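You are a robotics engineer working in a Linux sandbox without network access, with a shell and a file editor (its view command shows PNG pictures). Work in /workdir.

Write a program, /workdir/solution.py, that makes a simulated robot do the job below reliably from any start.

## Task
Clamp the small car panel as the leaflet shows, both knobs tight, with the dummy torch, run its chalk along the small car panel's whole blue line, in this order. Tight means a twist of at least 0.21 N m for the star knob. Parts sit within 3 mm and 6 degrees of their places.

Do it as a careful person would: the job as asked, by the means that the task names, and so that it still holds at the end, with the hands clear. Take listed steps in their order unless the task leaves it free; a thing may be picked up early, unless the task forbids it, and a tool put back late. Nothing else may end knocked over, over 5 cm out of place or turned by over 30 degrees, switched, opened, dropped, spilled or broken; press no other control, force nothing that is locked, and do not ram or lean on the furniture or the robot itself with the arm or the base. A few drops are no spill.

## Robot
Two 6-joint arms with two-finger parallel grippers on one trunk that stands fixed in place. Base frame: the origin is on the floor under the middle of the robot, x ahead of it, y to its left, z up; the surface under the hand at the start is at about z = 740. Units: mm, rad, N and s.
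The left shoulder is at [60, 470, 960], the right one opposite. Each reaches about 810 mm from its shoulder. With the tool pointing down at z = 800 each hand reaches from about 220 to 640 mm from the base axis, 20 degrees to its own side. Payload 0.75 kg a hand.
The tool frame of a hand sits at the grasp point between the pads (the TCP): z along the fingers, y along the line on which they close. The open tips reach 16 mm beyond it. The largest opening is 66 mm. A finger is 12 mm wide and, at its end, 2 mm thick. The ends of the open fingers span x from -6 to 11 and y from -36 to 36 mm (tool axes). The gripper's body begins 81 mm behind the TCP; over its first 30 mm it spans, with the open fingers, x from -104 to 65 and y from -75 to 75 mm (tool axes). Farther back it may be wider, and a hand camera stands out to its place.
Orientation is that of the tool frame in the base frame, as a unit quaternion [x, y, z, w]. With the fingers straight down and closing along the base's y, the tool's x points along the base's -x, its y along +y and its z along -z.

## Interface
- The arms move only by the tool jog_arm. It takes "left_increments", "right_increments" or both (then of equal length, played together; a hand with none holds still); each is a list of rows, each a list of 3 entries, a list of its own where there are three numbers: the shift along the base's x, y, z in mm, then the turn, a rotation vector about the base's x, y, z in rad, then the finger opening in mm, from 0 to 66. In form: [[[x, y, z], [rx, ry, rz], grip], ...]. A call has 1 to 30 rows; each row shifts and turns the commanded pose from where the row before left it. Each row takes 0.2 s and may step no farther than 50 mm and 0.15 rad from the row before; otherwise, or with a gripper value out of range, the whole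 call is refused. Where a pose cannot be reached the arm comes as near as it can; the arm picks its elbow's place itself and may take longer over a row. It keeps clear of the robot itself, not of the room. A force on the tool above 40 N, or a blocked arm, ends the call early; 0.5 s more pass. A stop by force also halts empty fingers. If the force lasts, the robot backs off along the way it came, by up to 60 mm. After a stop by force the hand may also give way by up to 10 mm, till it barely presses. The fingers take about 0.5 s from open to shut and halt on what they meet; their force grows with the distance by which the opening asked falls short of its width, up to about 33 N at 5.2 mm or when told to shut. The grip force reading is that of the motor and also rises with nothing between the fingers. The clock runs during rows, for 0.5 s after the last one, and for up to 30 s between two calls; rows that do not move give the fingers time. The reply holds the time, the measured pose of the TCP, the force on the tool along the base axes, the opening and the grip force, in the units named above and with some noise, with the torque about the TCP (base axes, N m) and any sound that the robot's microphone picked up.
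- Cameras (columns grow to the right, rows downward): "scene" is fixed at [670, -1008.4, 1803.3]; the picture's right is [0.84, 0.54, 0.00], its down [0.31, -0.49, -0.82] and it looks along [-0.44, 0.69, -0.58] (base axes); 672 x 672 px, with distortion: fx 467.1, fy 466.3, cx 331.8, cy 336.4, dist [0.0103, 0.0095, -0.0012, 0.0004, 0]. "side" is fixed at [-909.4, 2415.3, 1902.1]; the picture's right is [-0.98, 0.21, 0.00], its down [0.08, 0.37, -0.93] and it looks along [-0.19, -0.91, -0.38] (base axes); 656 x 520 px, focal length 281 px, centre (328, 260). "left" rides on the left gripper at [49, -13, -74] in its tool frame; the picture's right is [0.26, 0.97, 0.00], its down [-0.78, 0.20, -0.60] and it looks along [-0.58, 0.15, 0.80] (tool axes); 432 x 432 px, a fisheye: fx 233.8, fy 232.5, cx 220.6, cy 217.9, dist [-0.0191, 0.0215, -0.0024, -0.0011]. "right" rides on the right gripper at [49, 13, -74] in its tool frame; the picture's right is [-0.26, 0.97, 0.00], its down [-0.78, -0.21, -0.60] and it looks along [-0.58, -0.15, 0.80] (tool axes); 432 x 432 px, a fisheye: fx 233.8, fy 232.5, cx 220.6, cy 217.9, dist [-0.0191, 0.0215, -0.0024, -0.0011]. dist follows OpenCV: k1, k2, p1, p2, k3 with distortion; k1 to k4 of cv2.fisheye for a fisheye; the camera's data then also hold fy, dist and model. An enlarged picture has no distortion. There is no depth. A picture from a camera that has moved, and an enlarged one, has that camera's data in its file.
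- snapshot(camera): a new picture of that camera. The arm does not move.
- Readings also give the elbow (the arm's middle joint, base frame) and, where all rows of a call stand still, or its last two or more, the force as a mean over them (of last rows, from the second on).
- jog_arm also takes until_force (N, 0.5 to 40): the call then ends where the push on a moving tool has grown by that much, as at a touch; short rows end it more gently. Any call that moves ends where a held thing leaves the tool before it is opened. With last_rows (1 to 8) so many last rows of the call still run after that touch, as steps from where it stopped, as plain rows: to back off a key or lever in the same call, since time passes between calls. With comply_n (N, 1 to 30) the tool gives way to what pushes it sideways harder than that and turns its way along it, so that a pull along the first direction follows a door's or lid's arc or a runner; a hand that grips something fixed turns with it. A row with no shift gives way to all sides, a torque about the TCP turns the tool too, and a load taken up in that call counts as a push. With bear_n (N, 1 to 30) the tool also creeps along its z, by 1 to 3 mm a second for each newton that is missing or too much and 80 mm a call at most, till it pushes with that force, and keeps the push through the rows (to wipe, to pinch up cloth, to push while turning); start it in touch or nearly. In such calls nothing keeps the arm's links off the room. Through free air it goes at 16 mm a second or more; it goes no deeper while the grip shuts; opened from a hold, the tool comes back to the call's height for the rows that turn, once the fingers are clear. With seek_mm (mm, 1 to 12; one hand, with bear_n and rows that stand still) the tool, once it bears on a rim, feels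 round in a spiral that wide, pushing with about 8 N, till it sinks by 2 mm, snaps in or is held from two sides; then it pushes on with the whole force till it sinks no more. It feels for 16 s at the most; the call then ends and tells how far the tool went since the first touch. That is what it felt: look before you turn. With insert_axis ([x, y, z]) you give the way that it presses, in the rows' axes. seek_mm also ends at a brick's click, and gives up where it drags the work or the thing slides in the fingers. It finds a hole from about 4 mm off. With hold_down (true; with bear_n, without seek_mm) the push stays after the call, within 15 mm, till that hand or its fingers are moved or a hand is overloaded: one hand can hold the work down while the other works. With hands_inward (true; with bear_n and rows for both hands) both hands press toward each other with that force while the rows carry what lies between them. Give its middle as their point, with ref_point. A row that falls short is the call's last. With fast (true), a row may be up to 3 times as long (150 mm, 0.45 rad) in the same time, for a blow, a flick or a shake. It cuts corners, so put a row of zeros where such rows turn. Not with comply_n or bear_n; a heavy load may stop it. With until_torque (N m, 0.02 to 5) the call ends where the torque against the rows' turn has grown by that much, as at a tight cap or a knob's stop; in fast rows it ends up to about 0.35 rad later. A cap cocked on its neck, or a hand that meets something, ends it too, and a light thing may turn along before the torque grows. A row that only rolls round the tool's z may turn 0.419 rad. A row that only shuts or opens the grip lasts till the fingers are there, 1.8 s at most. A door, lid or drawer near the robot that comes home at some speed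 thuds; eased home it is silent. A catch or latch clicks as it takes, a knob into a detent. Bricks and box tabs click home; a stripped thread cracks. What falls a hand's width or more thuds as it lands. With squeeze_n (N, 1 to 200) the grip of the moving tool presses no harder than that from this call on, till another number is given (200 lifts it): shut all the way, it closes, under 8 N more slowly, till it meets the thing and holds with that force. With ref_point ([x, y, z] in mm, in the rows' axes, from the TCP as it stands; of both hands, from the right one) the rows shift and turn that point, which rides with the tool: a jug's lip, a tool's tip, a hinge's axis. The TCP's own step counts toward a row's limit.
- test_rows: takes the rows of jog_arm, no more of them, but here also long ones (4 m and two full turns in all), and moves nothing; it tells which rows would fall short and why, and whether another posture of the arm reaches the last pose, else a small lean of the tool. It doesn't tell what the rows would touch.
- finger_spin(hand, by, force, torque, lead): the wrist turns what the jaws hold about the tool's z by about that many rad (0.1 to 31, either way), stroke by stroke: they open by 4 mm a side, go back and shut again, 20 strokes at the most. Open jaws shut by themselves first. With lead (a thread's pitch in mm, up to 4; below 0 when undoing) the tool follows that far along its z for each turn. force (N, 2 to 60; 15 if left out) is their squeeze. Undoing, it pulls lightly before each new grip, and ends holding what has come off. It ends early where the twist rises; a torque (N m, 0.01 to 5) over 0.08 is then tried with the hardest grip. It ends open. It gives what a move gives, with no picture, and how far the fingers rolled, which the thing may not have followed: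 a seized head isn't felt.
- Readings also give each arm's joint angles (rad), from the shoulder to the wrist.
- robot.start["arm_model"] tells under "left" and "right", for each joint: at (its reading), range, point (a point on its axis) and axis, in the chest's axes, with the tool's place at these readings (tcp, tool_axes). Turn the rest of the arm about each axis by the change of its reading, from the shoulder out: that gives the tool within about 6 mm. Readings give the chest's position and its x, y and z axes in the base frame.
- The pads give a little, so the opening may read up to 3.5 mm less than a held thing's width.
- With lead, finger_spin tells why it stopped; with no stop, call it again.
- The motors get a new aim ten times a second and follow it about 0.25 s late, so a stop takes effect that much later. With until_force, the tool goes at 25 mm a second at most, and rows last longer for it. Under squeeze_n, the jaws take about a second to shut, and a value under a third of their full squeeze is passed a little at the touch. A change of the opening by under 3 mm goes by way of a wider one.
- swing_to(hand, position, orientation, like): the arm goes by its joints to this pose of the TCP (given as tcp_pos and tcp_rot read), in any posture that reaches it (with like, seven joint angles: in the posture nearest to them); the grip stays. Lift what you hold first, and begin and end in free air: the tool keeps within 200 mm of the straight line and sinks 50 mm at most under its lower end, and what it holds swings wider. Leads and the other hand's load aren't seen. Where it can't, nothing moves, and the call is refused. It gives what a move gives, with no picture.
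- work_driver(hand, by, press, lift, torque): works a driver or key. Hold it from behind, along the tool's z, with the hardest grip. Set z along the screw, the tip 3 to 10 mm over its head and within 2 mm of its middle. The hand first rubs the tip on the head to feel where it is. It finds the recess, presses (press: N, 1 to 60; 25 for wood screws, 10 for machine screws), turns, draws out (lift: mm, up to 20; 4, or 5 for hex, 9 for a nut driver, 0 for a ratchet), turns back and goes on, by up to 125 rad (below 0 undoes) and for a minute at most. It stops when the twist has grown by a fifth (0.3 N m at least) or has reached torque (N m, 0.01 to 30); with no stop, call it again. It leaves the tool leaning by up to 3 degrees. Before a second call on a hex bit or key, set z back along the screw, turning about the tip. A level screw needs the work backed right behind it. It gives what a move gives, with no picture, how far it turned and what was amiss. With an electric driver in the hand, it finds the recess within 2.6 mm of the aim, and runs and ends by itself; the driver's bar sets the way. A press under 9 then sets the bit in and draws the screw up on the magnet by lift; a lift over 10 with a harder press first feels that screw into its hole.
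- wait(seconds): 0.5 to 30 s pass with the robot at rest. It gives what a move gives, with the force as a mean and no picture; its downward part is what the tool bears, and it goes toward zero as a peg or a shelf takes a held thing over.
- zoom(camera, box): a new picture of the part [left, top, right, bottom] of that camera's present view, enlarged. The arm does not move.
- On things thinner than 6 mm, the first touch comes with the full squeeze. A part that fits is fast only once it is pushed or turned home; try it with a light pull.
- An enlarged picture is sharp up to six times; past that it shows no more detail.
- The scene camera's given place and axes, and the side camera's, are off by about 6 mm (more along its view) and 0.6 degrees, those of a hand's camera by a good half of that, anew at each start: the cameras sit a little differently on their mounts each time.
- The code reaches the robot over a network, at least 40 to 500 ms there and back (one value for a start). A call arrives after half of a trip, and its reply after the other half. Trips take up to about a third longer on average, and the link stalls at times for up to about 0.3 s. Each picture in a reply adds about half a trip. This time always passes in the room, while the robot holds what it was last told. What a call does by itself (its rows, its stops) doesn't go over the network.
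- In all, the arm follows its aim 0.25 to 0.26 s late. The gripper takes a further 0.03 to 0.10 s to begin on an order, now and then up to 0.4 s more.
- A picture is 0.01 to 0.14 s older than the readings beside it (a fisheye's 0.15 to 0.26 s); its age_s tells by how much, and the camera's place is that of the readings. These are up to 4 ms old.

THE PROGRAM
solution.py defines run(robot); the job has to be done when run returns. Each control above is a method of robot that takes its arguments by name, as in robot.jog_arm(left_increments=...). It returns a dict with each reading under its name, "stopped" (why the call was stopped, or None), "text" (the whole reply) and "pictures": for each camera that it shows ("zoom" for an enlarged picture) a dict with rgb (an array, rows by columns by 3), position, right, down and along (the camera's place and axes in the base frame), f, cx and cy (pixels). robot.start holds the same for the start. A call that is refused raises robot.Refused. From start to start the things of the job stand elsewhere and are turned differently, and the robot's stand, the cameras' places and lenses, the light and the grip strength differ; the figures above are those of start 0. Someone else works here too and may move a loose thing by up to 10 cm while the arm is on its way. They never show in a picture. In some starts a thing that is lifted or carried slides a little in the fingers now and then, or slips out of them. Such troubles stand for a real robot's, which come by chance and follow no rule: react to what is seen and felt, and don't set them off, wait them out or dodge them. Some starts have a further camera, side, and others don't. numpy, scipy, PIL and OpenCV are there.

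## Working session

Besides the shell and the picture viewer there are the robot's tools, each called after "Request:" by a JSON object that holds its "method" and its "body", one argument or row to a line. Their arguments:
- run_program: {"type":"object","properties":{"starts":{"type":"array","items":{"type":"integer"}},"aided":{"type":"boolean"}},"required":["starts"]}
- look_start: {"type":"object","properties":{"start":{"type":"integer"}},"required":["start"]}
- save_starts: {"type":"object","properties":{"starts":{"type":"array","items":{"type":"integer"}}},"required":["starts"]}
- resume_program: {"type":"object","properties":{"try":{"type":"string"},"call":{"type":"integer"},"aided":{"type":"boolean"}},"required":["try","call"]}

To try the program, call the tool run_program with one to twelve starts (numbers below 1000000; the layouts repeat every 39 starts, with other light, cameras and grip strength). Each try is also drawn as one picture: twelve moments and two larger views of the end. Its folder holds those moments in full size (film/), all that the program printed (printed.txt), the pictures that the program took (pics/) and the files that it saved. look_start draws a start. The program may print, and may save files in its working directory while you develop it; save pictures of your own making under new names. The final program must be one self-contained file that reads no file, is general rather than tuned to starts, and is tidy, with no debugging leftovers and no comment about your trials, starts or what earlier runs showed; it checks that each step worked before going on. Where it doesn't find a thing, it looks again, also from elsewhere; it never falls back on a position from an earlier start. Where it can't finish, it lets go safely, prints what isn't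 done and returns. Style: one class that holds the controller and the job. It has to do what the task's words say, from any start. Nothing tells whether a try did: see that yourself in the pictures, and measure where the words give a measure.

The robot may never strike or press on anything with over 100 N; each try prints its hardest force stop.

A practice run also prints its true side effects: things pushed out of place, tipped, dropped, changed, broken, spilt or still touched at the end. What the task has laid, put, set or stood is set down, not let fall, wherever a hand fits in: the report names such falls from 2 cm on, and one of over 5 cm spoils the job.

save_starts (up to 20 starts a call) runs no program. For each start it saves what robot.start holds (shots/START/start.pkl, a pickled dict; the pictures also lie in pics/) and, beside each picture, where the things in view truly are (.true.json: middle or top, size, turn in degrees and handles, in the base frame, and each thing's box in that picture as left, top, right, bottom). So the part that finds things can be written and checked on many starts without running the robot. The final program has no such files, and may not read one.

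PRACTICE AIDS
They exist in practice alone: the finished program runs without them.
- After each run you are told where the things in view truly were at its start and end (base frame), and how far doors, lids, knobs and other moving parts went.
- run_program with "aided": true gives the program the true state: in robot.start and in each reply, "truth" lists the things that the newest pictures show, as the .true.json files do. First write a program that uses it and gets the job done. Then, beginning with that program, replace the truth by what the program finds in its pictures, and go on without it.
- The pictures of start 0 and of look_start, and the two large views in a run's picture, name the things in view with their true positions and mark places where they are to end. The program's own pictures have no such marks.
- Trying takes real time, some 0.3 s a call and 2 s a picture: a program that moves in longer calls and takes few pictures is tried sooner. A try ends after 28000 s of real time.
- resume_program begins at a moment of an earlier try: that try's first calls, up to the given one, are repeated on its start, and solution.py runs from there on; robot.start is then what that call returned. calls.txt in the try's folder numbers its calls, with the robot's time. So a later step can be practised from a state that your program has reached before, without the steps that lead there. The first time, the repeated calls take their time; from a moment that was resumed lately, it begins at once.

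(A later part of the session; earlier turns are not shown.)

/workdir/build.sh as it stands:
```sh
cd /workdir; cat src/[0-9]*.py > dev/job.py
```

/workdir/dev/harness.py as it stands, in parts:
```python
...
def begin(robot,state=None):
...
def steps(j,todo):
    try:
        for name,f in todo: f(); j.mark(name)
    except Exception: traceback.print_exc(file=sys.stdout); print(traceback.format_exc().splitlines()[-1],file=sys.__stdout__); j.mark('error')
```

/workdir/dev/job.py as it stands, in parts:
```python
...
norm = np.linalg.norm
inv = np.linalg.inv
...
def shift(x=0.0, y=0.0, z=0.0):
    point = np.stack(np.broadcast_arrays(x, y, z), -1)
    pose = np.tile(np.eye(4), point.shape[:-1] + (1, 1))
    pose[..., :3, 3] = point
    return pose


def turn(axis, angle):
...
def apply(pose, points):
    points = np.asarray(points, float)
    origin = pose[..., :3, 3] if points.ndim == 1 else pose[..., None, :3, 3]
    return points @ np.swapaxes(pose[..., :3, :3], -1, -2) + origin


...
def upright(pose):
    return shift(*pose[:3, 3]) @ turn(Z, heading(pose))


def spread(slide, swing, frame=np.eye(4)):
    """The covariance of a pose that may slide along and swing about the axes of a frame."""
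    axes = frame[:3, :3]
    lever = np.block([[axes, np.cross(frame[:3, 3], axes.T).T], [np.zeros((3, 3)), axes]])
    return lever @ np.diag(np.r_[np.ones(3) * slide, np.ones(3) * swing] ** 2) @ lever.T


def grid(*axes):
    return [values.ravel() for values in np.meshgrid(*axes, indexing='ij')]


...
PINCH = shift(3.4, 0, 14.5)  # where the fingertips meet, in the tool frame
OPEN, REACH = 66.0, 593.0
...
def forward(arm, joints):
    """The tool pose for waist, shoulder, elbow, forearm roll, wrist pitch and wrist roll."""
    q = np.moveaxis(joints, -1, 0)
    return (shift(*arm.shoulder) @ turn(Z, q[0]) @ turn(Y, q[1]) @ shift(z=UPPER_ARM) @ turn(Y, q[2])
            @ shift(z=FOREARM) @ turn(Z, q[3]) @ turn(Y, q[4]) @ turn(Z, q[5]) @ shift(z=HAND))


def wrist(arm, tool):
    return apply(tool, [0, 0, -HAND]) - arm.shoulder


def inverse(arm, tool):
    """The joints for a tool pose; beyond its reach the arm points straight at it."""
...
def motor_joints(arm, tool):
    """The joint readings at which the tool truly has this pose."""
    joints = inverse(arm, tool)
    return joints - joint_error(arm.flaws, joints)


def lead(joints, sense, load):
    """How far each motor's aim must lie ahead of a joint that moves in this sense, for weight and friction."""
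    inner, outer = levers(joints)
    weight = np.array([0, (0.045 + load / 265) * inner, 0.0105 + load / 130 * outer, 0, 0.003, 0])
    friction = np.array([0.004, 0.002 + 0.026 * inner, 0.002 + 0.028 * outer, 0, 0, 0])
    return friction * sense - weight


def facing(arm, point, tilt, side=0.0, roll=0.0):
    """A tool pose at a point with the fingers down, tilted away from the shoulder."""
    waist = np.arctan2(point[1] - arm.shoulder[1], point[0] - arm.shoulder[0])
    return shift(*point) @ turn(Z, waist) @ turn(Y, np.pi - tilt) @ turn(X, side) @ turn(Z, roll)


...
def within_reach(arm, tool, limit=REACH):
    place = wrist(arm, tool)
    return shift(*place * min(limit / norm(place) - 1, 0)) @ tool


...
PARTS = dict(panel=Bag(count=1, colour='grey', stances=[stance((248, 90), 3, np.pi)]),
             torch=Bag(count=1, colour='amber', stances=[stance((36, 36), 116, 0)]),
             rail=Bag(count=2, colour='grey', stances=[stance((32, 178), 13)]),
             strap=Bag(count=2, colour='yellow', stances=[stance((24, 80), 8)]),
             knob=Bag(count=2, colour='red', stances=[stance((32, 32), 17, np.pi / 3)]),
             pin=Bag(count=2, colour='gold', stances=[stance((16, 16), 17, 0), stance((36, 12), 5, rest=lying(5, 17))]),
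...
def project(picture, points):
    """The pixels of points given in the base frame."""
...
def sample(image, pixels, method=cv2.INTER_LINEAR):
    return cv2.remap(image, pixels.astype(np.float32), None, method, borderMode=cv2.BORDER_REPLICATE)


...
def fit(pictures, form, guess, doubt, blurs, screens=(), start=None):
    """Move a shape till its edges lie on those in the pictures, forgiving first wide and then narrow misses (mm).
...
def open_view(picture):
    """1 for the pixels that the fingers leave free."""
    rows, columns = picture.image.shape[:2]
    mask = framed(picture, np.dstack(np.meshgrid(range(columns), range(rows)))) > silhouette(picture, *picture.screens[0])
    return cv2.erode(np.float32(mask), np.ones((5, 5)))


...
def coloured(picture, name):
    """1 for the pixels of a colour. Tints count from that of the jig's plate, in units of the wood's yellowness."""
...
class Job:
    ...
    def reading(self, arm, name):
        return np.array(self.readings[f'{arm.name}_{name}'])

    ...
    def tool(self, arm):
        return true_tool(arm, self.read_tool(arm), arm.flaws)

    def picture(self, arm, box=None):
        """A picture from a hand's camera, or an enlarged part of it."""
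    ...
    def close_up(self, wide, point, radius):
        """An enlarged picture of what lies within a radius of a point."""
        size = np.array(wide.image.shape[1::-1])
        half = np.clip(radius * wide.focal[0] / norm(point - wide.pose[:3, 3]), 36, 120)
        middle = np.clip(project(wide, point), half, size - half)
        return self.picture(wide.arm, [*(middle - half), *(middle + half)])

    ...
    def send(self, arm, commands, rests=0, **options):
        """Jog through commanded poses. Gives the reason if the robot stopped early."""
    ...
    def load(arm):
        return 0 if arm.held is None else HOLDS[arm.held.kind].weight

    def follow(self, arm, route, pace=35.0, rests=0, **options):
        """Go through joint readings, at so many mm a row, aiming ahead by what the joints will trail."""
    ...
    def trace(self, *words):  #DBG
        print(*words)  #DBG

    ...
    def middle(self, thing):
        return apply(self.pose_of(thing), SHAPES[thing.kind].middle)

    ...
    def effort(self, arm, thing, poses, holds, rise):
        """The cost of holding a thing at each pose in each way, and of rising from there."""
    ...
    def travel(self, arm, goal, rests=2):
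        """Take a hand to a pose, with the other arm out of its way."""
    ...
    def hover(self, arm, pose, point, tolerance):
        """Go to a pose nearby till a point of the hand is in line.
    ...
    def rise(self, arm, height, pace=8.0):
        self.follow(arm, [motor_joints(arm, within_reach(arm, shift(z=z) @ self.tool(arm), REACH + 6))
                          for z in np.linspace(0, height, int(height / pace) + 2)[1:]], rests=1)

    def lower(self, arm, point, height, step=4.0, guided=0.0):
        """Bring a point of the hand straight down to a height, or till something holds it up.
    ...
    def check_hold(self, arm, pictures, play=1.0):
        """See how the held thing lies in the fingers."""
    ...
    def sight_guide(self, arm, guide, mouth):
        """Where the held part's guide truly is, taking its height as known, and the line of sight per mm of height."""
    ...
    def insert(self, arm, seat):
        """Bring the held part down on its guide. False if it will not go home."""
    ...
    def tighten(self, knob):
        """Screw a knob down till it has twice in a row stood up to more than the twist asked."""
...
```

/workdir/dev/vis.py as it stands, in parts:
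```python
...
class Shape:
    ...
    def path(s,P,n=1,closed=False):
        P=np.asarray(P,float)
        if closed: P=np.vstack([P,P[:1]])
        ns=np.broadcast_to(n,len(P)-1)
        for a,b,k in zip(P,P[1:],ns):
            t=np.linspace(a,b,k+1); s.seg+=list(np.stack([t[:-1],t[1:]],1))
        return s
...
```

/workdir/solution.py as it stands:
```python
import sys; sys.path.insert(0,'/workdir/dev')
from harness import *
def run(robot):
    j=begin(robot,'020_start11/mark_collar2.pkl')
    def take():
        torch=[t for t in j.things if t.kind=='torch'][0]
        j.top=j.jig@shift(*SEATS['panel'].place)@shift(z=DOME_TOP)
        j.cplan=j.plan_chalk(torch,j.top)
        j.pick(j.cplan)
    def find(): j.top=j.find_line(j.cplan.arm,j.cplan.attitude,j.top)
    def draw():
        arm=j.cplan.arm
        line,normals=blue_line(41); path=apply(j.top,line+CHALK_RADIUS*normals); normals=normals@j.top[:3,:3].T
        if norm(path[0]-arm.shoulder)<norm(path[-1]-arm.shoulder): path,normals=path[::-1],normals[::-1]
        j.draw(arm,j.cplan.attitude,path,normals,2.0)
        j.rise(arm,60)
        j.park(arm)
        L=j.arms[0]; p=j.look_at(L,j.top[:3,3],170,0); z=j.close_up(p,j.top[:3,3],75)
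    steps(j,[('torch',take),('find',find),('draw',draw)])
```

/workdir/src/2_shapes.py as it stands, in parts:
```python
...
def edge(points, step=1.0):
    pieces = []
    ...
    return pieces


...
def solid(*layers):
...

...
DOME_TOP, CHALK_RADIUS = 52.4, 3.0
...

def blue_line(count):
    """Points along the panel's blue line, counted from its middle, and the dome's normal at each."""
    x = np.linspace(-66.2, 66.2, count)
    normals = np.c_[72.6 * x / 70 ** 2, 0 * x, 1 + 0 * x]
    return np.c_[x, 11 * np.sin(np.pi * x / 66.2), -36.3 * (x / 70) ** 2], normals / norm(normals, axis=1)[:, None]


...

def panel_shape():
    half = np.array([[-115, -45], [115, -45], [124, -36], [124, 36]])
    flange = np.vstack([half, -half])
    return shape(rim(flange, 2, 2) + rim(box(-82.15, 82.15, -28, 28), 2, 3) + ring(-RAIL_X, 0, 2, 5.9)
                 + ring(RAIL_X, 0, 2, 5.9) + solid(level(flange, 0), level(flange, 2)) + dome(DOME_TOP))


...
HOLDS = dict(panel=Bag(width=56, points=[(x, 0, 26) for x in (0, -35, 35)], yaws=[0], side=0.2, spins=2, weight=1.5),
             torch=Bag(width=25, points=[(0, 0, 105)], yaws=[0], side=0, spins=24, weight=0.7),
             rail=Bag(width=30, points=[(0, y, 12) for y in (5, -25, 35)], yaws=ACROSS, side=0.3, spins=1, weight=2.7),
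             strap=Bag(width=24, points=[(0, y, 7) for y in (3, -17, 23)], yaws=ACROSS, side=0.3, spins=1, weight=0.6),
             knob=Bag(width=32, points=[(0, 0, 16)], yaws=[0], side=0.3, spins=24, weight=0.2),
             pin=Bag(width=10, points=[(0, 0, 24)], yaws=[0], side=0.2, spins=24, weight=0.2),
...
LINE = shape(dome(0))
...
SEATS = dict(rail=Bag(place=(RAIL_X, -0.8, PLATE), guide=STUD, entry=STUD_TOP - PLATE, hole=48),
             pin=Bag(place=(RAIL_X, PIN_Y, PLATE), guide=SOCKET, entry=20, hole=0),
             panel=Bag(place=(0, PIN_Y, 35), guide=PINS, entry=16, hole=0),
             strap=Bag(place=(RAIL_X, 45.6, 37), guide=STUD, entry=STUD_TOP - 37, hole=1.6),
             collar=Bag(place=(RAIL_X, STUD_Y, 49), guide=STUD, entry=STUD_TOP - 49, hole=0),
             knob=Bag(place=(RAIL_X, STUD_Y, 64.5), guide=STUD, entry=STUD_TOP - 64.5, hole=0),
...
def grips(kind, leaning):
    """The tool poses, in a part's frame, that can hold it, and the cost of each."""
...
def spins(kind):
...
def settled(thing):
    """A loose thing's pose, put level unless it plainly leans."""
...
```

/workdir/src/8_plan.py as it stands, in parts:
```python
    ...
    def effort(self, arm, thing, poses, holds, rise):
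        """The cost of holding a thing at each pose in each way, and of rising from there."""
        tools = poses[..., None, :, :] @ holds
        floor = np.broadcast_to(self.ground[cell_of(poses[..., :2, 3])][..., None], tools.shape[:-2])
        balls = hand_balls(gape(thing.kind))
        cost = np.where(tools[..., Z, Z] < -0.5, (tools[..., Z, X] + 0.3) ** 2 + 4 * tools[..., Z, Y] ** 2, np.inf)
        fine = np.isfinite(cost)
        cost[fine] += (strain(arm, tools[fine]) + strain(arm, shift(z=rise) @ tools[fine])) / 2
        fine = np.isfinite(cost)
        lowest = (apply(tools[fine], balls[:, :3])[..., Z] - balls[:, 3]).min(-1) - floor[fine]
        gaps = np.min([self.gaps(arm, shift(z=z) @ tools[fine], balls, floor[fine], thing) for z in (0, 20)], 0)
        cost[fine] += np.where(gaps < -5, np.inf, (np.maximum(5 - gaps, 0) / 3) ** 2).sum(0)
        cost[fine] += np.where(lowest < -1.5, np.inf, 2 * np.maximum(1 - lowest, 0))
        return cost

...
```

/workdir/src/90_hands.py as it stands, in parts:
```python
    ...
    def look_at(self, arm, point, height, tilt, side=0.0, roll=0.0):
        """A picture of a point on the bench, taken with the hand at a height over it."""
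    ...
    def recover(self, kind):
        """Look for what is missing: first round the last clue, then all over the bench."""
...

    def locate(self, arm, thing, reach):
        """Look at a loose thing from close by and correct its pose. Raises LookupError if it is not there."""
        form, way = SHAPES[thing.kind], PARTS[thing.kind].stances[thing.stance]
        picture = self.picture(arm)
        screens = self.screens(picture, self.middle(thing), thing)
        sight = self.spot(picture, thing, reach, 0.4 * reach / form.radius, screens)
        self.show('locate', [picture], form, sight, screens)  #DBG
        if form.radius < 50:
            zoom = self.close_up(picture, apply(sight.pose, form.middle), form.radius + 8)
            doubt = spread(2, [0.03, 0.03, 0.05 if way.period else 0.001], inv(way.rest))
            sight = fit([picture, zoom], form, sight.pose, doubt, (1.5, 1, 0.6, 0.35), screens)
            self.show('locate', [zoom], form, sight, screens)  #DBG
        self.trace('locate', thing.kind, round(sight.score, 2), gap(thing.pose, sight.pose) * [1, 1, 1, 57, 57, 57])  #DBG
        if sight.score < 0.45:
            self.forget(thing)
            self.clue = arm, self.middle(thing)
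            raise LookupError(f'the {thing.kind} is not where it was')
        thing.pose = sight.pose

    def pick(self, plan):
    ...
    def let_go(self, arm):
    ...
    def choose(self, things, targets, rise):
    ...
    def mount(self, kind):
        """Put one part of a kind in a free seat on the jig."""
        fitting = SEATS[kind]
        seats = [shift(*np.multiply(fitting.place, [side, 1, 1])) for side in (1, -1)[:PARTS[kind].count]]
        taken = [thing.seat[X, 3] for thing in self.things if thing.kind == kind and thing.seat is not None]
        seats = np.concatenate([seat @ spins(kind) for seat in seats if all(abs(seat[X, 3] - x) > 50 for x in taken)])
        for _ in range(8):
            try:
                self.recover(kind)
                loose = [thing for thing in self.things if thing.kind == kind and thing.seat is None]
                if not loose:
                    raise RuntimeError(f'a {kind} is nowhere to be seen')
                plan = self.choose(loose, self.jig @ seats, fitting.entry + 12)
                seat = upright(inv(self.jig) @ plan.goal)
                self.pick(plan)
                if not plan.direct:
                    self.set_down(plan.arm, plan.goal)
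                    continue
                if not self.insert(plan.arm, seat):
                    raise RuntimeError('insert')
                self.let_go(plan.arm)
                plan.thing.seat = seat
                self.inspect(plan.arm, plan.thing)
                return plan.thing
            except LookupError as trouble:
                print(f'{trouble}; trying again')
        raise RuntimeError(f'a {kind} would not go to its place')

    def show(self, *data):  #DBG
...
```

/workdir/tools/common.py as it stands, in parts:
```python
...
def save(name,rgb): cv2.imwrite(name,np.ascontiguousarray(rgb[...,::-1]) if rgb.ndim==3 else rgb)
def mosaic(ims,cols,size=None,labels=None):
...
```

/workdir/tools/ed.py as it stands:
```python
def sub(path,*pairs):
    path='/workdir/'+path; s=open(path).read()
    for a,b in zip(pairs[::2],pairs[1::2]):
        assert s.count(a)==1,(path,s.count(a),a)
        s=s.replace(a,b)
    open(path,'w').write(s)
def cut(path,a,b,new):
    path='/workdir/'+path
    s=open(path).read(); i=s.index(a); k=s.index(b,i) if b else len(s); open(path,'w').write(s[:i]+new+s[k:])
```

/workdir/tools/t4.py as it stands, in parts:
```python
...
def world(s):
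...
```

```bash
cd /workdir/tools; python3 -c "
from t4 import *
for s in (11,8):
  j=world(s); T=[t for t in j.things if t.kind=='torch'][0]; j.trace=lambda *w:print(s,*w)
  for kind,seat in list(SEATS.items())[:6]:
    for t,sd in zip([t for t in j.things if t.kind==kind],(1,-1)): t.seat=shift(*np.multiply(seat.place,[sd,1,1]))
  top=j.jig@shift(*SEATS['panel'].place)@shift(z=DOME_TOP); arm=j.arms[1]
  holds=grips('torch', False)[0][3:9]; line=blue_line(7)[0]
  print(j.effort(arm, T, settled(T) @ spins('torch'), holds, 75).min(0))
  for angle in np.arange(0.2, 0.75, 0.1):
    slant = turn(Z, np.arctan2(*(top[:3, 3] - arm.shoulder)[1::-1])) @ turn(Y, -angle)
    poses = shift(*apply(top, line).T) @ slant
    print(round(angle,2),j.effort(arm,T,poses,holds,10).max(0),norm(wrist(arm,poses[:,None]@holds),axis=-1).max(0),inverse(arm,poses[:,None]@holds)[...,4].min(0))
"
```

```text
[0.   0.03 0.07 0.13 0.2  0.27]
0.2 [inf inf inf inf inf inf] [664.59 641.15 619.45 600.02 583.38 570.03] [0.85 0.62 0.4  0.19 0.08 0.03]
0.3 [inf inf inf inf inf inf] [634.64 612.63 592.81 575.7  561.82 551.62] [0.62 0.4  0.19 0.08 0.03 0.14]
0.4 [inf inf inf inf inf inf] [606.02 585.84 568.32 553.96 543.24 536.53] [0.4  0.2  0.08 0.03 0.15 0.33]
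0.5 [inf inf inf inf inf inf] [579.24 561.33 546.54 535.34 528.14 525.2 ] [0.2  0.08 0.03 0.16 0.34 0.52]
0.6 [inf inf inf inf inf inf] [554.84 539.66 528.04 520.38 516.99 517.99] [0.08 0.03 0.16 0.35 0.53 0.69]
0.7 [inf inf inf inf inf inf] [533.41 521.41 513.35 509.56 510.16 515.15] [0.03 0.17 0.36 0.54 0.7  0.86]
[0.04 0.03 0.07 0.13 0.2  0.28]
0.2 [inf inf inf inf inf inf] [722.87 699.59 678.08 658.85 642.39 629.17] [1.18 1.04 0.65 0.4  0.18 0.09]
0.3 [inf inf inf inf inf inf] [693.07 671.24 651.62 634.69 620.95 610.81] [0.95 0.64 0.39 0.18 0.09 0.02]
0.4 [inf inf inf inf inf inf] [664.63 644.65 627.31 613.09 602.43 595.67] [0.62 0.39 0.18 0.09 0.03 0.08]
0.5 [inf inf inf inf inf inf] [638.05 620.32 605.67 594.53 587.28 584.17] [0.38 0.17 0.08 0.04 0.1  0.26]
0.6 [inf inf inf inf inf inf] [613.84 598.79 587.22 579.52 575.94 576.63] [0.17 0.08 0.04 0.12 0.29 0.45]
0.7 [inf inf inf inf inf inf] [592.55 580.6  572.48 568.48 568.76 573.29] [0.08 0.05 0.14 0.31 0.47 0.61]
```

```bash
cd /workdir && cat > src/93_chalk.py <<'EOF'
    # ------------------------------------------------------------ the torch

    def plan_chalk(self, torch, top):
        """Choose the arm, its hold on the torch, and the hand's tilts along the line."""
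        angles, slants, turns = np.arange(0.35, 1, 0.1), np.arange(-0.2, 0.75, 0.025), spins('torch')
        holds = shift(*HOLDS['torch'].points[0]) @ turn(Y, np.pi - angles) @ inv(PINCH)
        line, normals = blue_line(7, top)
        options = []
        for arm in self.arms:
            poses = np.array([facing(arm, point, 0) @ turn(Y, np.pi - slants) for point in line])
            steepness = poses[..., :3, Z] @ normals[..., None]
            leads = self.effort(arm, torch, poses, holds, 10) + 3 * (1 - steepness)
            takes = self.effort(arm, torch, settled(torch) @ turns, holds, 75)
            costs = takes.min(0) + leads.min(1).mean(0)
            best = costs.argmin()
            options.append(Bag(cost=costs[best], thing=torch, arm=arm, hold=turns[takes[:, best].argmin()] @ holds[best],
                               tilts=angles[best] + slants[leads[..., best].argmin(1)]))
        plan = min(options, key=lambda option: option.cost)
        if np.isinf(plan.cost):
            raise RuntimeError('no hand can lead the torch along the line')
        self.trace('== plan chalk', plan.arm.name, round(plan.cost, 1), 'hold', round(np.degrees(-np.arcsin(plan.hold[2, 0]))), 'hand', np.degrees(plan.tilts).round())  #DBG
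        return plan

    @staticmethod
    def chalk(arm):
        """The centre of the chalk's round end, in the tool frame."""
        return apply(arm.in_hand, [0, 0, CHALK_RADIUS])

    def pointing(self, arm, point, tilt):
        """The tool pose that has the chalk at a point."""
        return facing(arm, point, tilt) @ shift(*-self.chalk(arm))

    def find_line(self, arm, tilt, top):
        """The pose of the line's middle, as seen and then touched with the chalk."""
        self.travel(arm, self.pointing(arm, apply(top, [0, 0, 22]), tilt))
        top, ray = self.sight_guide(arm, LINE, top)
        self.hover(arm, self.pointing(arm, apply(top, [0, 0, 12]), tilt), self.chalk(arm), 0.8)
        self.lower(arm, self.chalk(arm), top[Z, 3] - 4, 2)
        height = apply(self.tool(arm), self.chalk(arm))[Z] - top[Z, 3] - CHALK_RADIUS
        self.trace('touch', height, ray)  #DBG
        self.rise(arm, 12)
        return shift(*ray * np.clip(height, -3, 3)) @ top

    def draw(self, arm, path, press):
        """Lead the chalk along a path of (point, normal, tilt), pressing lightly. Gives its miss at each point."""
        self.follow(arm, [motor_joints(arm, self.pointing(arm, point + [0, 0, 14], tilt))
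                          for point, _, tilt in path[len(path) // 2::-2]])
        point, normal, tilt = path[0]
        pose = self.pointing(arm, point + [0, 0, 8], tilt)
        self.hover(arm, pose, self.chalk(arm), 0.8)
        last, misses = motor_joints(arm, pose), []
        for point, normal, tilt in [(point + [0, 0, 4], 0 * normal, tilt), path[0], *path]:
            pose = self.pointing(arm, point, tilt)
            joints = motor_joints(arm, pose)
            arm.sense, last = np.clip(arm.sense + (joints - last) / 0.003, -1, 1), joints
            joints = motor_joints(arm, shift(*arm.bias - press * normal) @ pose)
            self.send(arm, [forward(arm, joints + lead(joints, 0.87 * arm.sense, self.load(arm)))])
            miss = point - apply(self.tool(arm), self.chalk(arm))
            arm.bias = np.clip(arm.bias + 0.4 * (miss - normal * (miss @ normal)), -9, 9)
            misses.append(miss)
            self.trace('  draw', miss - normal * (miss @ normal), round(-miss @ normal, 1), 'bias', arm.bias, 'sense', arm.sense[:3], self.reading(arm, 'ft_force'))  #DBG
            if len(misses) % 5 == 0:
                self.check_hold(arm, [self.picture(arm)])
        return np.array(misses[2:])

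EOF
cat > tmp/e.py <<'EOF'
import sys; sys.path.insert(0,'/workdir/tools')
from ed import *
cut('src/2_shapes.py',"def blue_line","def panel_shape",'''def blue_line(count, middle):
    """Points along the panel's blue line, given the pose of its middle, and the dome's normal at each."""
    x = np.linspace(-66.2, 66.2, count)
    normals = np.c_[72.6 * x / 70 ** 2, 0 * x, 1 + 0 * x] @ middle[:3, :3].T
    points = np.c_[x, 11 * np.sin(np.pi * x / 66.2), -36.3 * (x / 70) ** 2]
    return apply(middle, points), normals / norm(normals, axis=1)[:, None]


def dome(top):
    """The panel's dome and its blue line, with the middle of that at a height."""
    line, normals = blue_line(70, shift(z=top))
    across = np.cross(np.gradient(line, axis=0), normals)
    across *= 2 / norm(across, axis=1)[:, None]
    x, y = grid(np.linspace(-82, 82, 11), [-27, 27])
    return edge(line + across, 9) + edge(line - across, 9) + solid(np.c_[x, y, top - 2.4 - 48 * (x / 82) ** 2])


''')
sub('solution.py',"j.cplan.arm,j.cplan.attitude,j.top","j.cplan.arm,j.cplan.tilts[3],j.top")
cut('solution.py',"        line,normals=","        j.rise",'''        line,normals=blue_line(41,j.top); path=list(zip(line+CHALK_RADIUS*normals,normals,np.interp(np.linspace(0,6,41),range(7),j.cplan.tilts)))
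        if norm(line[0]-arm.shoulder)<norm(line[-1]-arm.shoulder): path=path[::-1]
        j.draw(arm,path,2.0)
''')
EOF
python3 tmp/e.py; sh build.sh; cd tools; cat > t6.py <<'EOF'
from t4 import *
for s in range(20):
  j=world(s); T=[t for t in j.things if t.kind=='torch'][0]; j.trace=lambda *w:print(s,*w)
  for kind,seat in list(SEATS.items())[:6]:
    for t,sd in zip([t for t in j.things if t.kind==kind],(1,-1)): t.seat=shift(*np.multiply(seat.place,[sd,1,1]))
  try: j.plan_chalk(T,j.jig@shift(*SEATS['panel'].place)@shift(z=DOME_TOP))
  except RuntimeError as e: print(s,e)
EOF
python3 t6.py
```

```text
0 == plan chalk right 0.6 hold 26 hand [37. 34. 32. 32. 32. 37. 36.]
1 == plan chalk right 0.9 hold 26 hand [50. 47. 44. 43. 42. 40. 40.]
2 == plan chalk right 0.7 hold 26 hand [46. 43. 40. 39. 37. 40. 39.]
3 == plan chalk right 0.7 hold 26 hand [43. 40. 37. 36. 36. 39. 37.]
4 == plan chalk right 0.7 hold 26 hand [46. 42. 40. 39. 37. 40. 39.]
5 == plan chalk right 0.5 hold 20 hand [30. 27. 26. 26. 26. 33. 34.]
6 == plan chalk right 0.7 hold 26 hand [46. 43. 40. 39. 37. 40. 39.]
7 == plan chalk right 0.7 hold 26 hand [43. 40. 39. 37. 36. 40. 37.]
8 no hand can lead the torch along the line
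9 == plan chalk right 0.8 hold 26 hand [47. 44. 42. 40. 39. 42. 39.]
10 == plan chalk right 0.6 hold 20 hand [34. 32. 30. 29. 29. 36. 34.]
11 == plan chalk right 1.0 hold 26 hand [42. 44. 46. 47. 49. 50. 54.]
12 == plan chalk right 0.7 hold 26 hand [44. 42. 39. 37. 37. 39. 39.]
13 == plan chalk right 0.8 hold 26 hand [49. 46. 44. 43. 42. 40. 40.]
14 == plan chalk right 0.7 hold 26 hand [44. 42. 40. 39. 39. 39. 39.]
15 == plan chalk right 0.5 hold 20 hand [32. 29. 26. 26. 27. 34. 34.]
16 == plan chalk right 0.6 hold 26 hand [39. 34. 33. 32. 32. 39. 36.]
17 == plan chalk right 0.8 hold 26 hand [40. 37. 40. 43. 46. 47. 47.]
18 == plan chalk right 0.6 hold 26 hand [36. 39. 34. 33. 36. 39. 40.]
19 == plan chalk right 0.6 hold 26 hand [40. 37. 36. 34. 33. 39. 37.]
```

Request:
{"method": "resume_program", "body": {
  "try": "020_start11",
  "call": 540,
  "aided": true
}}

```text
start 11: the program ran to its end; ended at 978 s after 99 calls; force stops 0; side effects: none; picture: runs/028_start11/film.png
truly, at the start (base frame, mm): trim jig middle [520.0, 89.0, 777.0], turned 89.0 degrees; jig rail middle [393.0, 486.0, 756.0], turned -94.0 degrees; locating pin middle [325.0, 101.0, 758.0], turned 115.0 degrees; jig rail middle [387.0, 411.0, 756.0], turned -94.0 degrees; locating pin middle [276.0, 135.0, 758.0], turned -119.0 degrees; small car panel middle [535.0, 404.0, 771.0], turned -94.0 degrees; jig strap middle [463.0, -343.0, 746.0], turned -69.0 degrees; jig strap middle [299.0, 14.0, 746.0], turned 77.0 degrees; thrust collar middle [435.0, -232.0, 749.0], turned 95.0 degrees; thrust collar middle [396.0, -177.0, 749.0], turned -176.0 degrees; star knob middle [372.0, 162.0, 751.0], turned 22.0 degrees; star knob middle [351.0, -55.0, 751.0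], turned 134.0 degrees; dummy torch middle [504.0, -225.0, 810.0], turned -90.0 degrees; blue clamp tray middle [420.0, -185.0, 772.0], turned -90.0 degrees; blue panel tray middle [435.0, 412.0, 749.0], turned -94.0 degrees; black plug middle [493.0, -495.0, 749.0], turned -90.0 degrees
truly, at the end (base frame, mm): trim jig middle [520.0, 89.0, 777.0], turned 89.0 degrees; jig rail middle [522.0, 191.0, 766.0], turned 89.0 degrees; locating pin middle [534.0, -14.0, 773.0], turned 131.0 degrees; jig rail middle [520.0, -14.0, 766.0], turned 89.0 degrees; locating pin middle [536.0, 190.0, 773.0], turned 88.0 degrees; small car panel middle [535.0, 88.0, 801.0], turned 90.0 degrees; jig strap middle [473.0, -13.0, 783.0], turned 89.0 degrees; jig strap middle [476.0, 191.0, 783.0], turned 89.0 degrees; thrust collar middle [471.0, -13.0, 793.0], turned 155.0 degrees; thrust collar middle [474.0, 191.0, 793.0], turned -176.0 degrees; star knob middle [372.0, 162.0, 751.0], turned 22.0 degrees; star knob middle [351.0, -55.0, 751.0], turned 134.0 degrees; dummy torch middle [276.0, -469.0, 974.0], turned -93.0 degrees; jig leaflet middle [759.0, 23.0, 873.0], turned -89.0 degrees; black hose middle [358.0, -545.0, 744.0]; blue clamp tray middle [420.0, -185.0, 772.0], turned -90.0 degrees
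MARK torch call 558
MARK find call 575
MARK draw call 639
```

```bash
cd /workdir/tools && sed -n '/MARK torch/,$p' ../runs/028_start11/log.txt | cut -c1-170; python3 -c "
from common import *
fs=sorted(glob.glob('/workdir/runs/028_start11/pics/*.png'))[-2:]; d=sorted(glob.glob('/workdir/runs/028_start11/dbg/*.jpg')); fs=d[4:7]+d[-1:]+fs
save('/workdir/tmp/a.png',mosaic([cv2.imread(f)[...,::-1] for f in fs],3,520))"
```

```text
558 869 MARK torch real 28 cpu 1
558 869 route 3.9 8 [ 502. -220.  940.] [501.  52. 964.] [501.  52. 952.]
561 873 held torch 0.77 [-0.3  0.1 -0.1 -0.   0.1  0. ] w 24.0
561 873 guide 0.92 107 [-0.8 -1.7  0. ]
562 876   hover [ 1.8 -0.8  1.1] [0. 0. 0.] [-0.  -0.4  0.1]
563 878   hover [0.4 1.4 1.7] [ 1.7 -0.7  1. ] [ 0.4 -0.2  0.1]
564 880   hover [-0.5 -0.3 -0.3] [1.9 0.1 2. ] [ 0.1 -0.3  0.1]
564 880   lower [  0.    0.  -16.3] [0. 0.] [ 0.5 -0.6  0.5]
565 881   lower [  0.2  -0.5 -14.2] [ 0.8 -0.1] [ 1.5 -0.3  1.3]
566 882   lower [  0.2  -0.6 -12.3] [0.7 0. ] [0.7 0.4 1.2]
567 883   lower [ 0.3 -0.8 -8.8] [-0.4 -1.3] [-0.4 -0.2  0.4]
568 884   lower [ 0.5 -0.9 -7.3] [ 0.3 -1. ] [0.9 0.2 0.8]
569 886   lower [-0.3 -1.  -7.2] [0.7 0.9] [0.1 0.1 1.4]
570 887   lower [-1.1 -1.1 -7.2] [1.1 2.6] [ 1.1 -0.1  1.9]
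571 888   lower [-1.8 -1.  -7.1] [1.9 4.3] [1.  0.3 2.7]
572 889   lower [-2.5 -1.  -6.9] [2.9 6. ] [-0.4 -1.   3.7]
573 890   lower [-3.6 -1.2 -6.9] [3.2 7.6] [-0.8 -0.1  4. ]
573 890 touch -0.12863459272091404 [-0.8 -0.7  1. ]
575 893 MARK find real 75 cpu 1
577 898   hover [-0.8 -0.2  0. ] [ 1.9 -0.   2. ] [ 0.3 -0.3  0. ]
578 900   hover [1.8 2.  3.7] [ 1.2 -0.2  2. ] [ 0.7 -0.2  0.1]
579 902   hover [-1.5  0.4 -0.3] [2.2 1.  4.2] [ 0.3 -0.4  0.1]
580 904   hover [-1.3  0.2 -2.7] [1.7 1.2 4.1] [ 0.1 -0.2  0.1]
581 905   hover [-0.2  0.3 -0.2] [1.1 1.3 3.1] [0.3 0.1 0.1]
582 906   draw [ 0.1  0.  -0.9] 0.0 bias [-0.3  1.7  2.7] sense [1. 1. 1.] [0.4 1.  0.9]
583 908   draw [ 0.8 -0.4  0.4] -0.4 bias [0.  1.5 2.9] sense [1. 1. 1.] [1.4 0.6 0.9]
584 909   draw [ 1.2 -0.7  0.7] -0.8 bias [0.5 1.2 3.2] sense [1. 1. 1.] [ 0.4 -0.3  0. ]
585 910   draw [ 2.4 -2.9  2.7] -4.1 bias [1.5 0.1 4.2] sense [ 0.7 -1.   1. ] [ 3.6  6.  -3.7]
586 911   draw [ 3.8 -2.5  2.3] -2.7 bias [ 3.  -0.9  5.1] sense [ 0.4 -1.   1. ] [ 4.3  6.2 -3.6]
587 911 held torch 0.69 [ 1.2  3.4  2.1  2.1 -1.   0.3] w 23.9
588 913   draw [-0.5  0.3 -0.3] 0.1 bias [ 2.8 -0.8  5. ] sense [-0.6 -1.   1. ] [ 7.3  9.5 -2.6]
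589 914   draw [-1.3  0.7 -0.5] -0.4 bias [ 2.3 -0.5  4.8] sense [-1. -1.  1.] [ 7.1  7.  -2.5]
590 915   draw [-1.4  0.  -0. ] -1.6 bias [ 1.7 -0.5  4.8] sense [-1. -1.  1.] [ 6.3  7.4 -2.3]
591 916   draw [ 0.1 -0.1  0. ] -3.7 bias [ 1.7 -0.6  4.8] sense [-1. -1.  1.] [ 2.1  3.9 -3.1]
592 918   draw [ 0.  -0.1  0. ] -3.9 bias [ 1.7 -0.6  4.8] sense [-1. -1.  1.] [ 4.4  6.1 -2.6]
593 918 held torch 0.69 [ 1.9  3.7  2.3  2.2 -1.3  0.2] w 23.9
594 920   draw [ 1.1 -0.7  0.4] 0.3 bias [ 2.2 -0.9  5. ] sense [-1. -1.  1.] [ 5.9  7.9 -2.2]
595 921   draw [-0.7 -0.3  0.1] 0.1 bias [ 1.9 -1.   5.1] sense [-1. -1.  1.] [ 5.7  8.5 -2. ]
596 922   draw [ 0.2 -0.5  0.3] 0.1 bias [ 2.  -1.2  5.2] sense [-1. -1.  1.] [ 6.3  8.  -2.7]
597 923   draw [-0.3  0.7 -0.3] 0.3 bias [ 1.9 -0.9  5. ] sense [-1. -1.  1.] [ 5.3  8.5 -2.4]
598 924   draw [-0.1  0.2 -0.1] 0.2 bias [ 1.8 -0.8  5. ] sense [-1. -1.  1.] [ 6.   7.4 -1.3]
599 924 held torch 0.69 [0.  0.2 0.  0.  0.  0. ] w 23.9
600 926   draw [ 0.2  0.  -0. ] 0.3 bias [ 1.9 -0.8  5. ] sense [-1. -1.  1.] [ 3.8  6.7 -1.7]
601 927   draw [-0.3 -0.3  0.1] 0.3 bias [ 1.8 -1.   5. ] sense [-1. -1.  1.] [ 5.3  7.8 -2. ]
602 928   draw [ 0.2  0.  -0. ] 0.5 bias [ 1.9 -0.9  5. ] sense [-1. -1.  1.] [ 5.4  7.5 -1.7]
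603 930   draw [ 0.2 -0.2  0. ] 0.3 bias [ 2.  -1.   5.1] sense [-1. -1.  1.] [ 6.6  6.8 -1.3]
604 931   draw [ 0.5 -1.   0.1] 0.2 bias [ 2.1 -1.4  5.1] sense [-1. -1.  1.] [ 5.9  7.9 -1.9]
605 931 held torch 0.68 [-0.   0.1  0.   0.   0.   0. ] w 23.9
606 933   draw [-1.5  0.9 -0.1] 0.7 bias [ 1.5 -1.   5.1] sense [-1. -1.  1.] [ 6.   6.1 -2. ]
607 934   draw [ 0.1 -0.   0. ] 0.6 bias [ 1.6 -1.   5.1] sense [-1. -1.  1.] [ 5.3  5.6 -2.1]
608 935   draw [-0.2 -0.9 -0. ] 0.4 bias [ 1.5 -1.4  5.1] sense [-1. -1.  1.] [ 5.2  6.8 -0.8]
609 936   draw [-0.1  0.4  0. ] 0.3 bias [ 1.4 -1.2  5.1] sense [-1. -1.  1.] [ 5.5  7.  -1.2]
610 937   draw [ 0.3 -1.3 -0.1] 0.6 bias [ 1.6 -1.7  5. ] sense [-1. -1.  1.] [ 5.9  7.6 -2.1]
611 937 held torch 0.67 [0.  0.2 0.  0.  0.  0. ] w 23.9
612 939   draw [ 0.6 -1.8 -0.3] 0.7 bias [ 1.8 -2.5  4.9] sense [-1. -1.  1.] [ 5.4  6.3 -1.5]
613 940   draw [0.2 0.2 0. ] 0.6 bias [ 1.9 -2.4  4.9] sense [-1. -1.  1.] [ 6.5  6.6 -0.7]
614 942   draw [-1.3  0.9  0.2] 0.9 bias [ 1.4 -2.   5. ] sense [-1. -1.  1.] [ 4.3  5.4 -1.9]
615 943   draw [-0.4 -0.2 -0.1] 0.9 bias [ 1.2 -2.1  5. ] sense [-1. -1.  1.] [ 5.9  6.3 -1.7]
616 944   draw [-0.4 -0.1 -0. ] 0.9 bias [ 1.1 -2.1  5. ] sense [-1. -1.  1.] [ 6.   6.7 -2. ]
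617 944 held torch 0.67 [-0.  -0.1  0.1  0.  -0.  -0. ] w 23.9
618 946   draw [-0.  -0.1 -0. ] 0.8 bias [ 1.  -2.2  5. ] sense [-1. -1.  1.] [ 5.1  6.7 -1.8]
619 947   draw [0.7 2.4 1.1] 0.9 bias [ 1.3 -1.2  5.4] sense [-1. -1.  1.] [ 2.   1.9 -2.3]
620 948   draw [ 0.9 -1.  -0.5] 1.0 bias [ 1.7 -1.6  5.2] sense [-1. -1.  1.] [ 3.8  5.8 -2.2]
621 949   draw [-0.5 -1.6 -0.9] 1.4 bias [ 1.5 -2.2  4.9] sense [-1. -1.  1.] [ 5.8  5.7 -2.4]
622 950   draw [-0.4 -0.1 -0. ] 1.0 bias [ 1.3 -2.3  4.8] sense [-1. -1.  1.] [ 5.5  6.5 -1.7]
623 950 held torch 0.67 [-0.1 -0.  -0.1 -0.1  0.1  0. ] w 23.9
624 952   draw [-1.  -1.2 -0.8] 1.0 bias [ 1.  -2.8  4.5] sense [-1. -1.  1.] [ 4.8  5.2 -1.2]
625 953   draw [-0.6  1.   0.7] 0.9 bias [ 0.7 -2.4  4.8] sense [-1. -1.  1.] [ 5.7  6.2 -1.1]
626 954   draw [0.1 0.3 0.2] 0.8 bias [ 0.8 -2.2  4.9] sense [-1. -1.  1.] [ 6.   5.9 -2. ]
627 956   draw [-0.5  0.   0. ] 0.7 bias [ 0.6 -2.2  4.9] sense [-1. -1.  1.] [ 5.   6.1 -1.5]
628 957   draw [0.4 0.2 0.2] 0.8 bias [ 0.7 -2.2  5. ] sense [-1. -1.  1.] [ 5.4  5.6 -1.7]
629 957 held torch 0.69 [ 0.1  0.  -0.   0.  -0.   0. ] w 23.9
630 959   draw [-0.7  0.1  0.1] 0.9 bias [ 0.4 -2.1  5. ] sense [-1. -1.  1.] [ 4.   4.4 -1.3]
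631 960   draw [ 0.  -0.7 -0.6] 0.9 bias [ 0.5 -2.4  4.8] sense [-1. -1.  1.] [ 4.8  6.  -2. ]
632 961   draw [ 0.4 -0.2 -0.2] 0.7 bias [ 0.6 -2.5  4.7] sense [-1. -1.  1.] [ 5.   5.5 -1.3]
633 964 route 0.6 1 [507. -12. 962.] [ 290. -470. 1042.] [ 290. -470. 1030.]
635 970 route 0.6 1 [ 288.  469. 1027.] [518. 106. 922.] [518. 106. 910.]
639 977 MARK draw real 320 cpu 2
```

View /workdir/tmp/a.png

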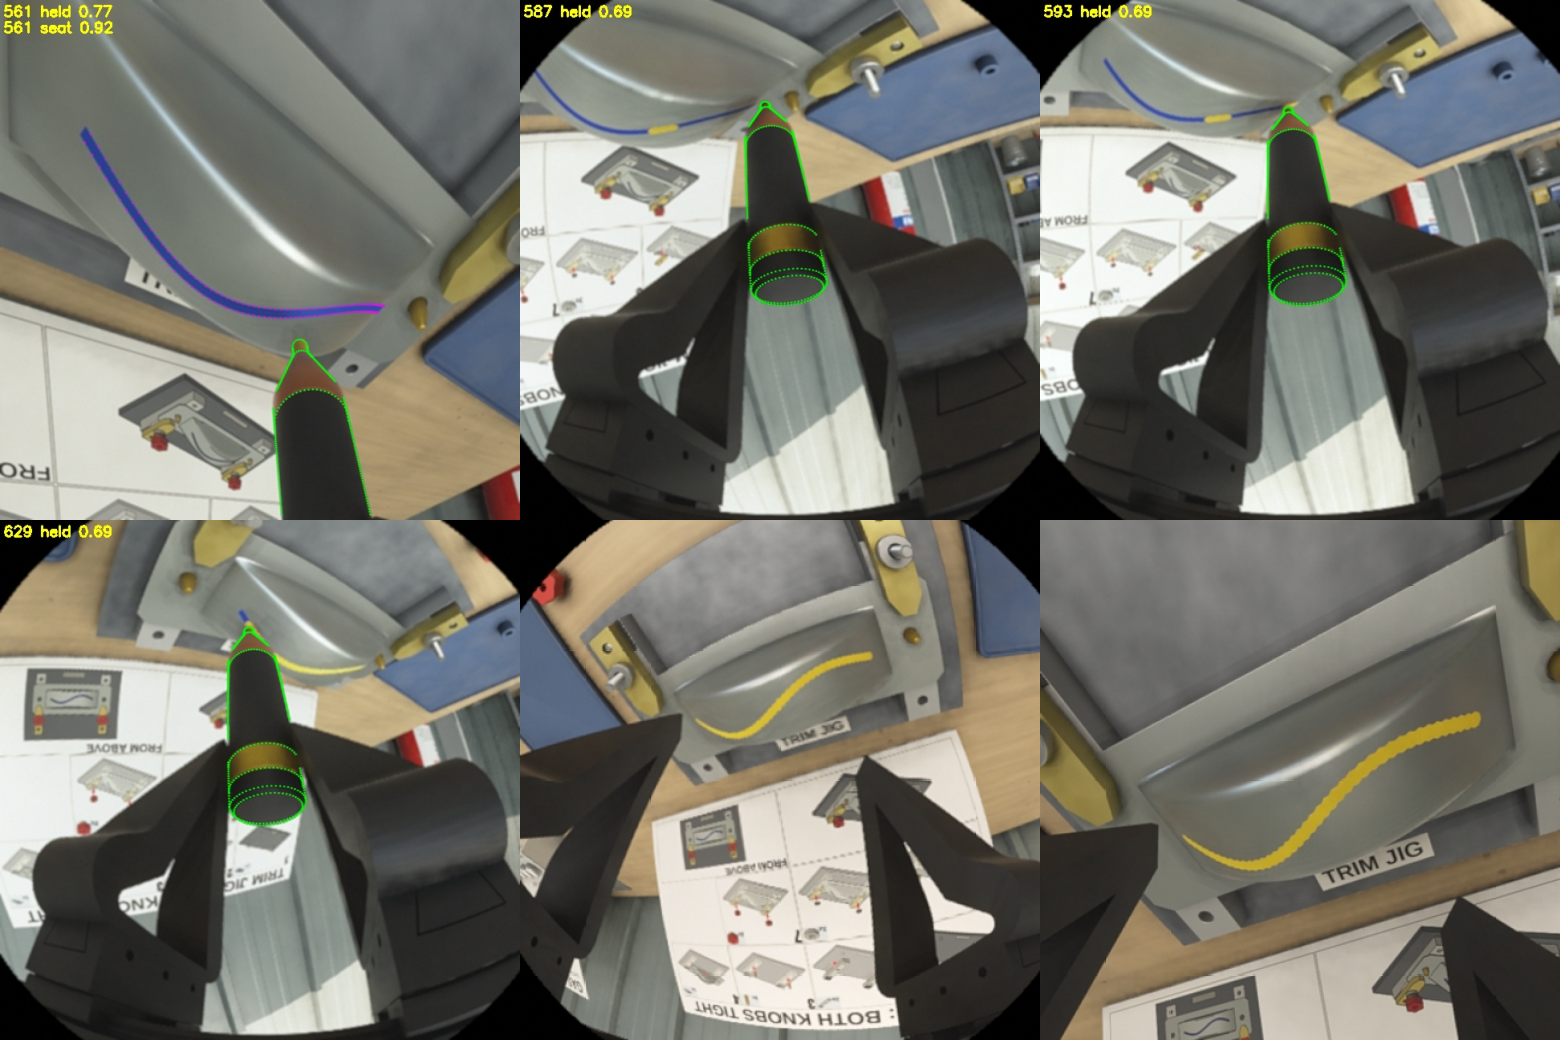

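```bash
cd /workdir && cat > src/93_chalk.py <<'EOF'
    # ------------------------------------------------------------ the torch

    def plan_chalk(self, torch, top):
        """Choose the arm, its hold on the torch, and the hand's tilts along the line."""
        heights, angles = grid([105, 120], np.arange(0.25, 1, 0.1))
        holds = shift(z=heights) @ turn(Y, np.pi - angles) @ inv(PINCH)
        slants, turns = np.arange(-0.2, 0.8, 0.025), spins('torch')
        line, normals = blue_line(7, top)
        options = []
        for arm in self.arms:
            poses = np.array([facing(arm, point, 0) @ turn(Y, np.pi - slants) for point in line])
            steepness = poses[..., :3, Z] @ normals[..., None]
            leads = self.effort(arm, torch, poses, holds, 10) + np.where(steepness > 0.17, 3 - 3 * steepness, np.inf)
            takes = self.effort(arm, torch, settled(torch) @ turns, holds, 75)
            costs = takes.min(0) + leads.min(1).mean(0) + heights / 15 + 2 * np.abs(angles - 0.55)
            best = costs.argmin()
            options.append(Bag(cost=costs[best], thing=torch, arm=arm, hold=turns[takes[:, best].argmin()] @ holds[best],
                               tilts=angles[best] + slants[leads[..., best].argmin(1)]))
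        plan = min(options, key=lambda option: option.cost)
        if np.isinf(plan.cost):
            raise RuntimeError('no hand can lead the torch along the line')
        self.trace('== plan chalk', plan.arm.name, round(plan.cost - 7, 1), 'hold', round(np.degrees(-np.arcsin(plan.hold[2, 0]))), 'hand', np.degrees(plan.tilts).round())  #DBG
        return plan

    @staticmethod
    def chalk(arm):
        """The centre of the chalk's round end, in the tool frame."""
        return apply(arm.in_hand, [0, 0, CHALK_RADIUS])

    def pointing(self, arm, point, tilt):
        """The tool pose that has the chalk at a point."""
        return within_reach(arm, facing(arm, point, tilt) @ shift(*-self.chalk(arm)), REACH + 3)

    def draw(self, arm, path, press):
        """Lead the chalk along a path of (point, normal, tilt), aiming so many mm under the surface."""
        above = [motor_joints(arm, self.pointing(arm, point + [0, 0, 16], tilt)) for point, _, tilt in path]
        self.follow(arm, above[len(path) // 2::-2])
        point, normal, tilt = path[0]
        self.hover(arm, self.pointing(arm, point + [0, 0, 8], tilt), self.chalk(arm), 1.2)
        last = above[0]
        for point, normal, tilt in [(point + [0, 0, 4], 0 * normal, tilt), path[0], *path, path[-1]]:
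            joints = motor_joints(arm, self.pointing(arm, point, tilt))
            arm.sense = np.clip(arm.sense + (joints - last) / 0.003, -1, 1)
            joints = motor_joints(arm, self.pointing(arm, point + arm.bias - press * normal, tilt))
            self.send(arm, [forward(arm, joints + lead(joints, arm.sense, self.load(arm)))])
            self.check_hold(arm, [self.picture(arm)])
            last = motor_joints(arm, self.pointing(arm, point, tilt))
            miss = point - apply(self.tool(arm), self.chalk(arm))
            arm.bias = np.clip(arm.bias + 0.4 * (miss - normal * max(miss @ normal, -2)), -9, 9)
            self.trace('  draw', miss - normal * (miss @ normal), round(-miss @ normal, 1), 'bias', arm.bias, 'sense', arm.sense[:3], self.reading(arm, 'ft_force'))  #DBG
        self.follow(arm, above[:len(path) // 2:-2], rests=2)

    def blue_left(self, top):
        """How many of fifty points along the line are not seen to be chalked, from either side."""
        line, normals = blue_line(50, top)
        chalked = np.zeros(len(line), bool)
        for arm in sorted(self.arms, key=lambda arm: arm.parked):
            if chalked.all():
                break
            picture = self.close_up(self.look_at(arm, top[:3, 3], 190, 0.2, roll=2.0 * arm.side), top[:3, 3], 85)
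            sight = fit([picture], LINE, top, spread([3, 3, 1], 0.01), (4, 3, 2, 1))
            points = apply(sight.pose @ inv(top), line)
            pixels = project(picture, points)[None]
            yellow = sample(coloured(picture, 'yellow') * open_view(picture), pixels)[0] > 0.5
            chalked |= yellow & (((picture.pose[:3, 3] - points) * normals).sum(1) > 0)
            self.show('line', [picture], LINE, sight, [])  #DBG
            self.trace('chalked', round(sight.score, 2), ''.join('#' if one else '.' for one in chalked))  #DBG
        return (~chalked).sum()

    def chalk_line(self):
        """Run the torch's chalk along the blue line and put the torch back, till no blue is left."""
        top = self.jig @ shift(*SEATS['panel'].place) @ shift(z=DOME_TOP)
        presses = [2.5, 4, 6]
        for _ in range(8):
            try:
                plan = self.plan_chalk(self.loose('torch')[0], top)
                arm, home = plan.arm, self.loose('holder')[0].pose
                self.pick(plan)
                self.travel(arm, self.pointing(arm, apply(top, [0, 0, 22]), plan.tilts[3]))
                line, normals = blue_line(41, self.sight_guide(arm, LINE, top)[0])
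                path = list(zip(line + CHALK_RADIUS * normals, normals, np.interp(np.linspace(0, 6, 41), range(7), plan.tilts)))
                self.draw(arm, path[::1 if norm(line[0] - arm.shoulder) > norm(line[-1] - arm.shoulder) else -1], presses[0])
                if not self.insert(arm, inv(self.jig) @ upright(plan.thing.pose)):
                    raise RuntimeError('the torch would not go back into its holder')
                self.let_go(arm)
                if not self.blue_left(top):
                    return
                del presses[0]
                if not presses:
                    break
            except LookupError as trouble:
                print(f'{trouble}; trying again')
        raise RuntimeError('the blue line is not chalked from end to end')

EOF
cat > tmp/e.py <<'EOF'
import sys; sys.path.insert(0,'/workdir/tools')
from ed import *
sub('src/90_hands.py',"""                self.recover(kind)
                loose = [thing for thing in self.things if thing.kind == kind and thing.seat is None]
                if not loose:
                    raise RuntimeError(f'a {kind} is nowhere to be seen')
                plan = self.choose(loose, """,
"""                plan = self.choose(self.loose(kind), """,
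"    def locate(self",'''    def loose(self, kind):
        """The parts of a kind that are not mounted yet."""
        self.recover(kind)
        things = [thing for thing in self.things if thing.kind == kind and thing.seat is None]
        if not things:
            raise RuntimeError(f'a {kind} is nowhere to be seen')
        return things

    def locate(self''')
sub('src/93_chalk.py',"arm, home = plan.arm, self.loose('holder')[0].pose","arm = plan.arm")
sub('src/8_plan.py',"tools[..., Z, Z] < -0.5","tools[..., Z, Z] < -0.42")
EOF
python3 tmp/e.py; sh build.sh; cat > solution.py <<'EOF'
import sys; sys.path.insert(0,'/workdir/dev')
from harness import *
def run(robot):
    j=begin(robot)
    todo=[('survey',j.survey)]+[(k+str(i+1),lambda k=k:j.mount(k)) for k in list(SEATS)[:6] for i in range(PARTS[k].count)]
    todo+=[('tight%d'%(i+1),lambda i=i:j.tighten([t for t in j.things if t.kind=='knob'][i])) for i in range(2)]+[('chalk',j.chalk_line)]
    steps(j,todo)
EOF
cd tools; python3 t6.py | sed -n '2p;6p;9p;12p'; python3 t4.py 8 13 18
```

```text
1 == plan chalk right 0.9 hold 32 hand [52. 49. 47. 46. 44. 43. 42.]
5 == plan chalk right 0.5 hold 32 hand [34. 32. 30. 30. 34. 39. 36.]
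8 == plan chalk right 2.3 hold 26 hand [49. 53. 56. 57. 59. 62. 64.]
11 == plan chalk right 1.1 hold 32 hand [43. 46. 49. 50. 50. 52. 56.]
8 6s ra:L-21/1 ra:L14/5> ra:R55/2 pi:L28/3 pi:L21/8> pi:R55/5 pa:L41/6~0.20 st:R48/2 st:R21/3> st:L21/0 co:L21/0 co:R42/2 kn:R42/0 ('right', (6.7), 60, 'tilt', 40) knob?
13 2s ra:L14/0 ra:L7/3> ra:R42/0 pi:L7/1 pi:R35/3 pa:L42/0 st:R42/2 STRAP!! co:L28/0 co:R35/1 kn:R42/0 ('right', (6.7), 60, 'tilt', 46) kn:R21/3> kn:L28/0 ('left', (3.6), 120, 'tilt', 40)
18 4s ra:L28/1 ra:L7/4> ra:L48/1 pi:R0/1 pi:R55/6 PANEL!! st:R-14/1 st:R0/3> st:L48/1 co:R28/0 co:R21/4> co:L35/1 kn:R21/0 ('left', (3.1), 120, 'tilt', 29) kn:R28/3> kn:L42/0 ('left', (6.7), 60, 'tilt', 46)
```

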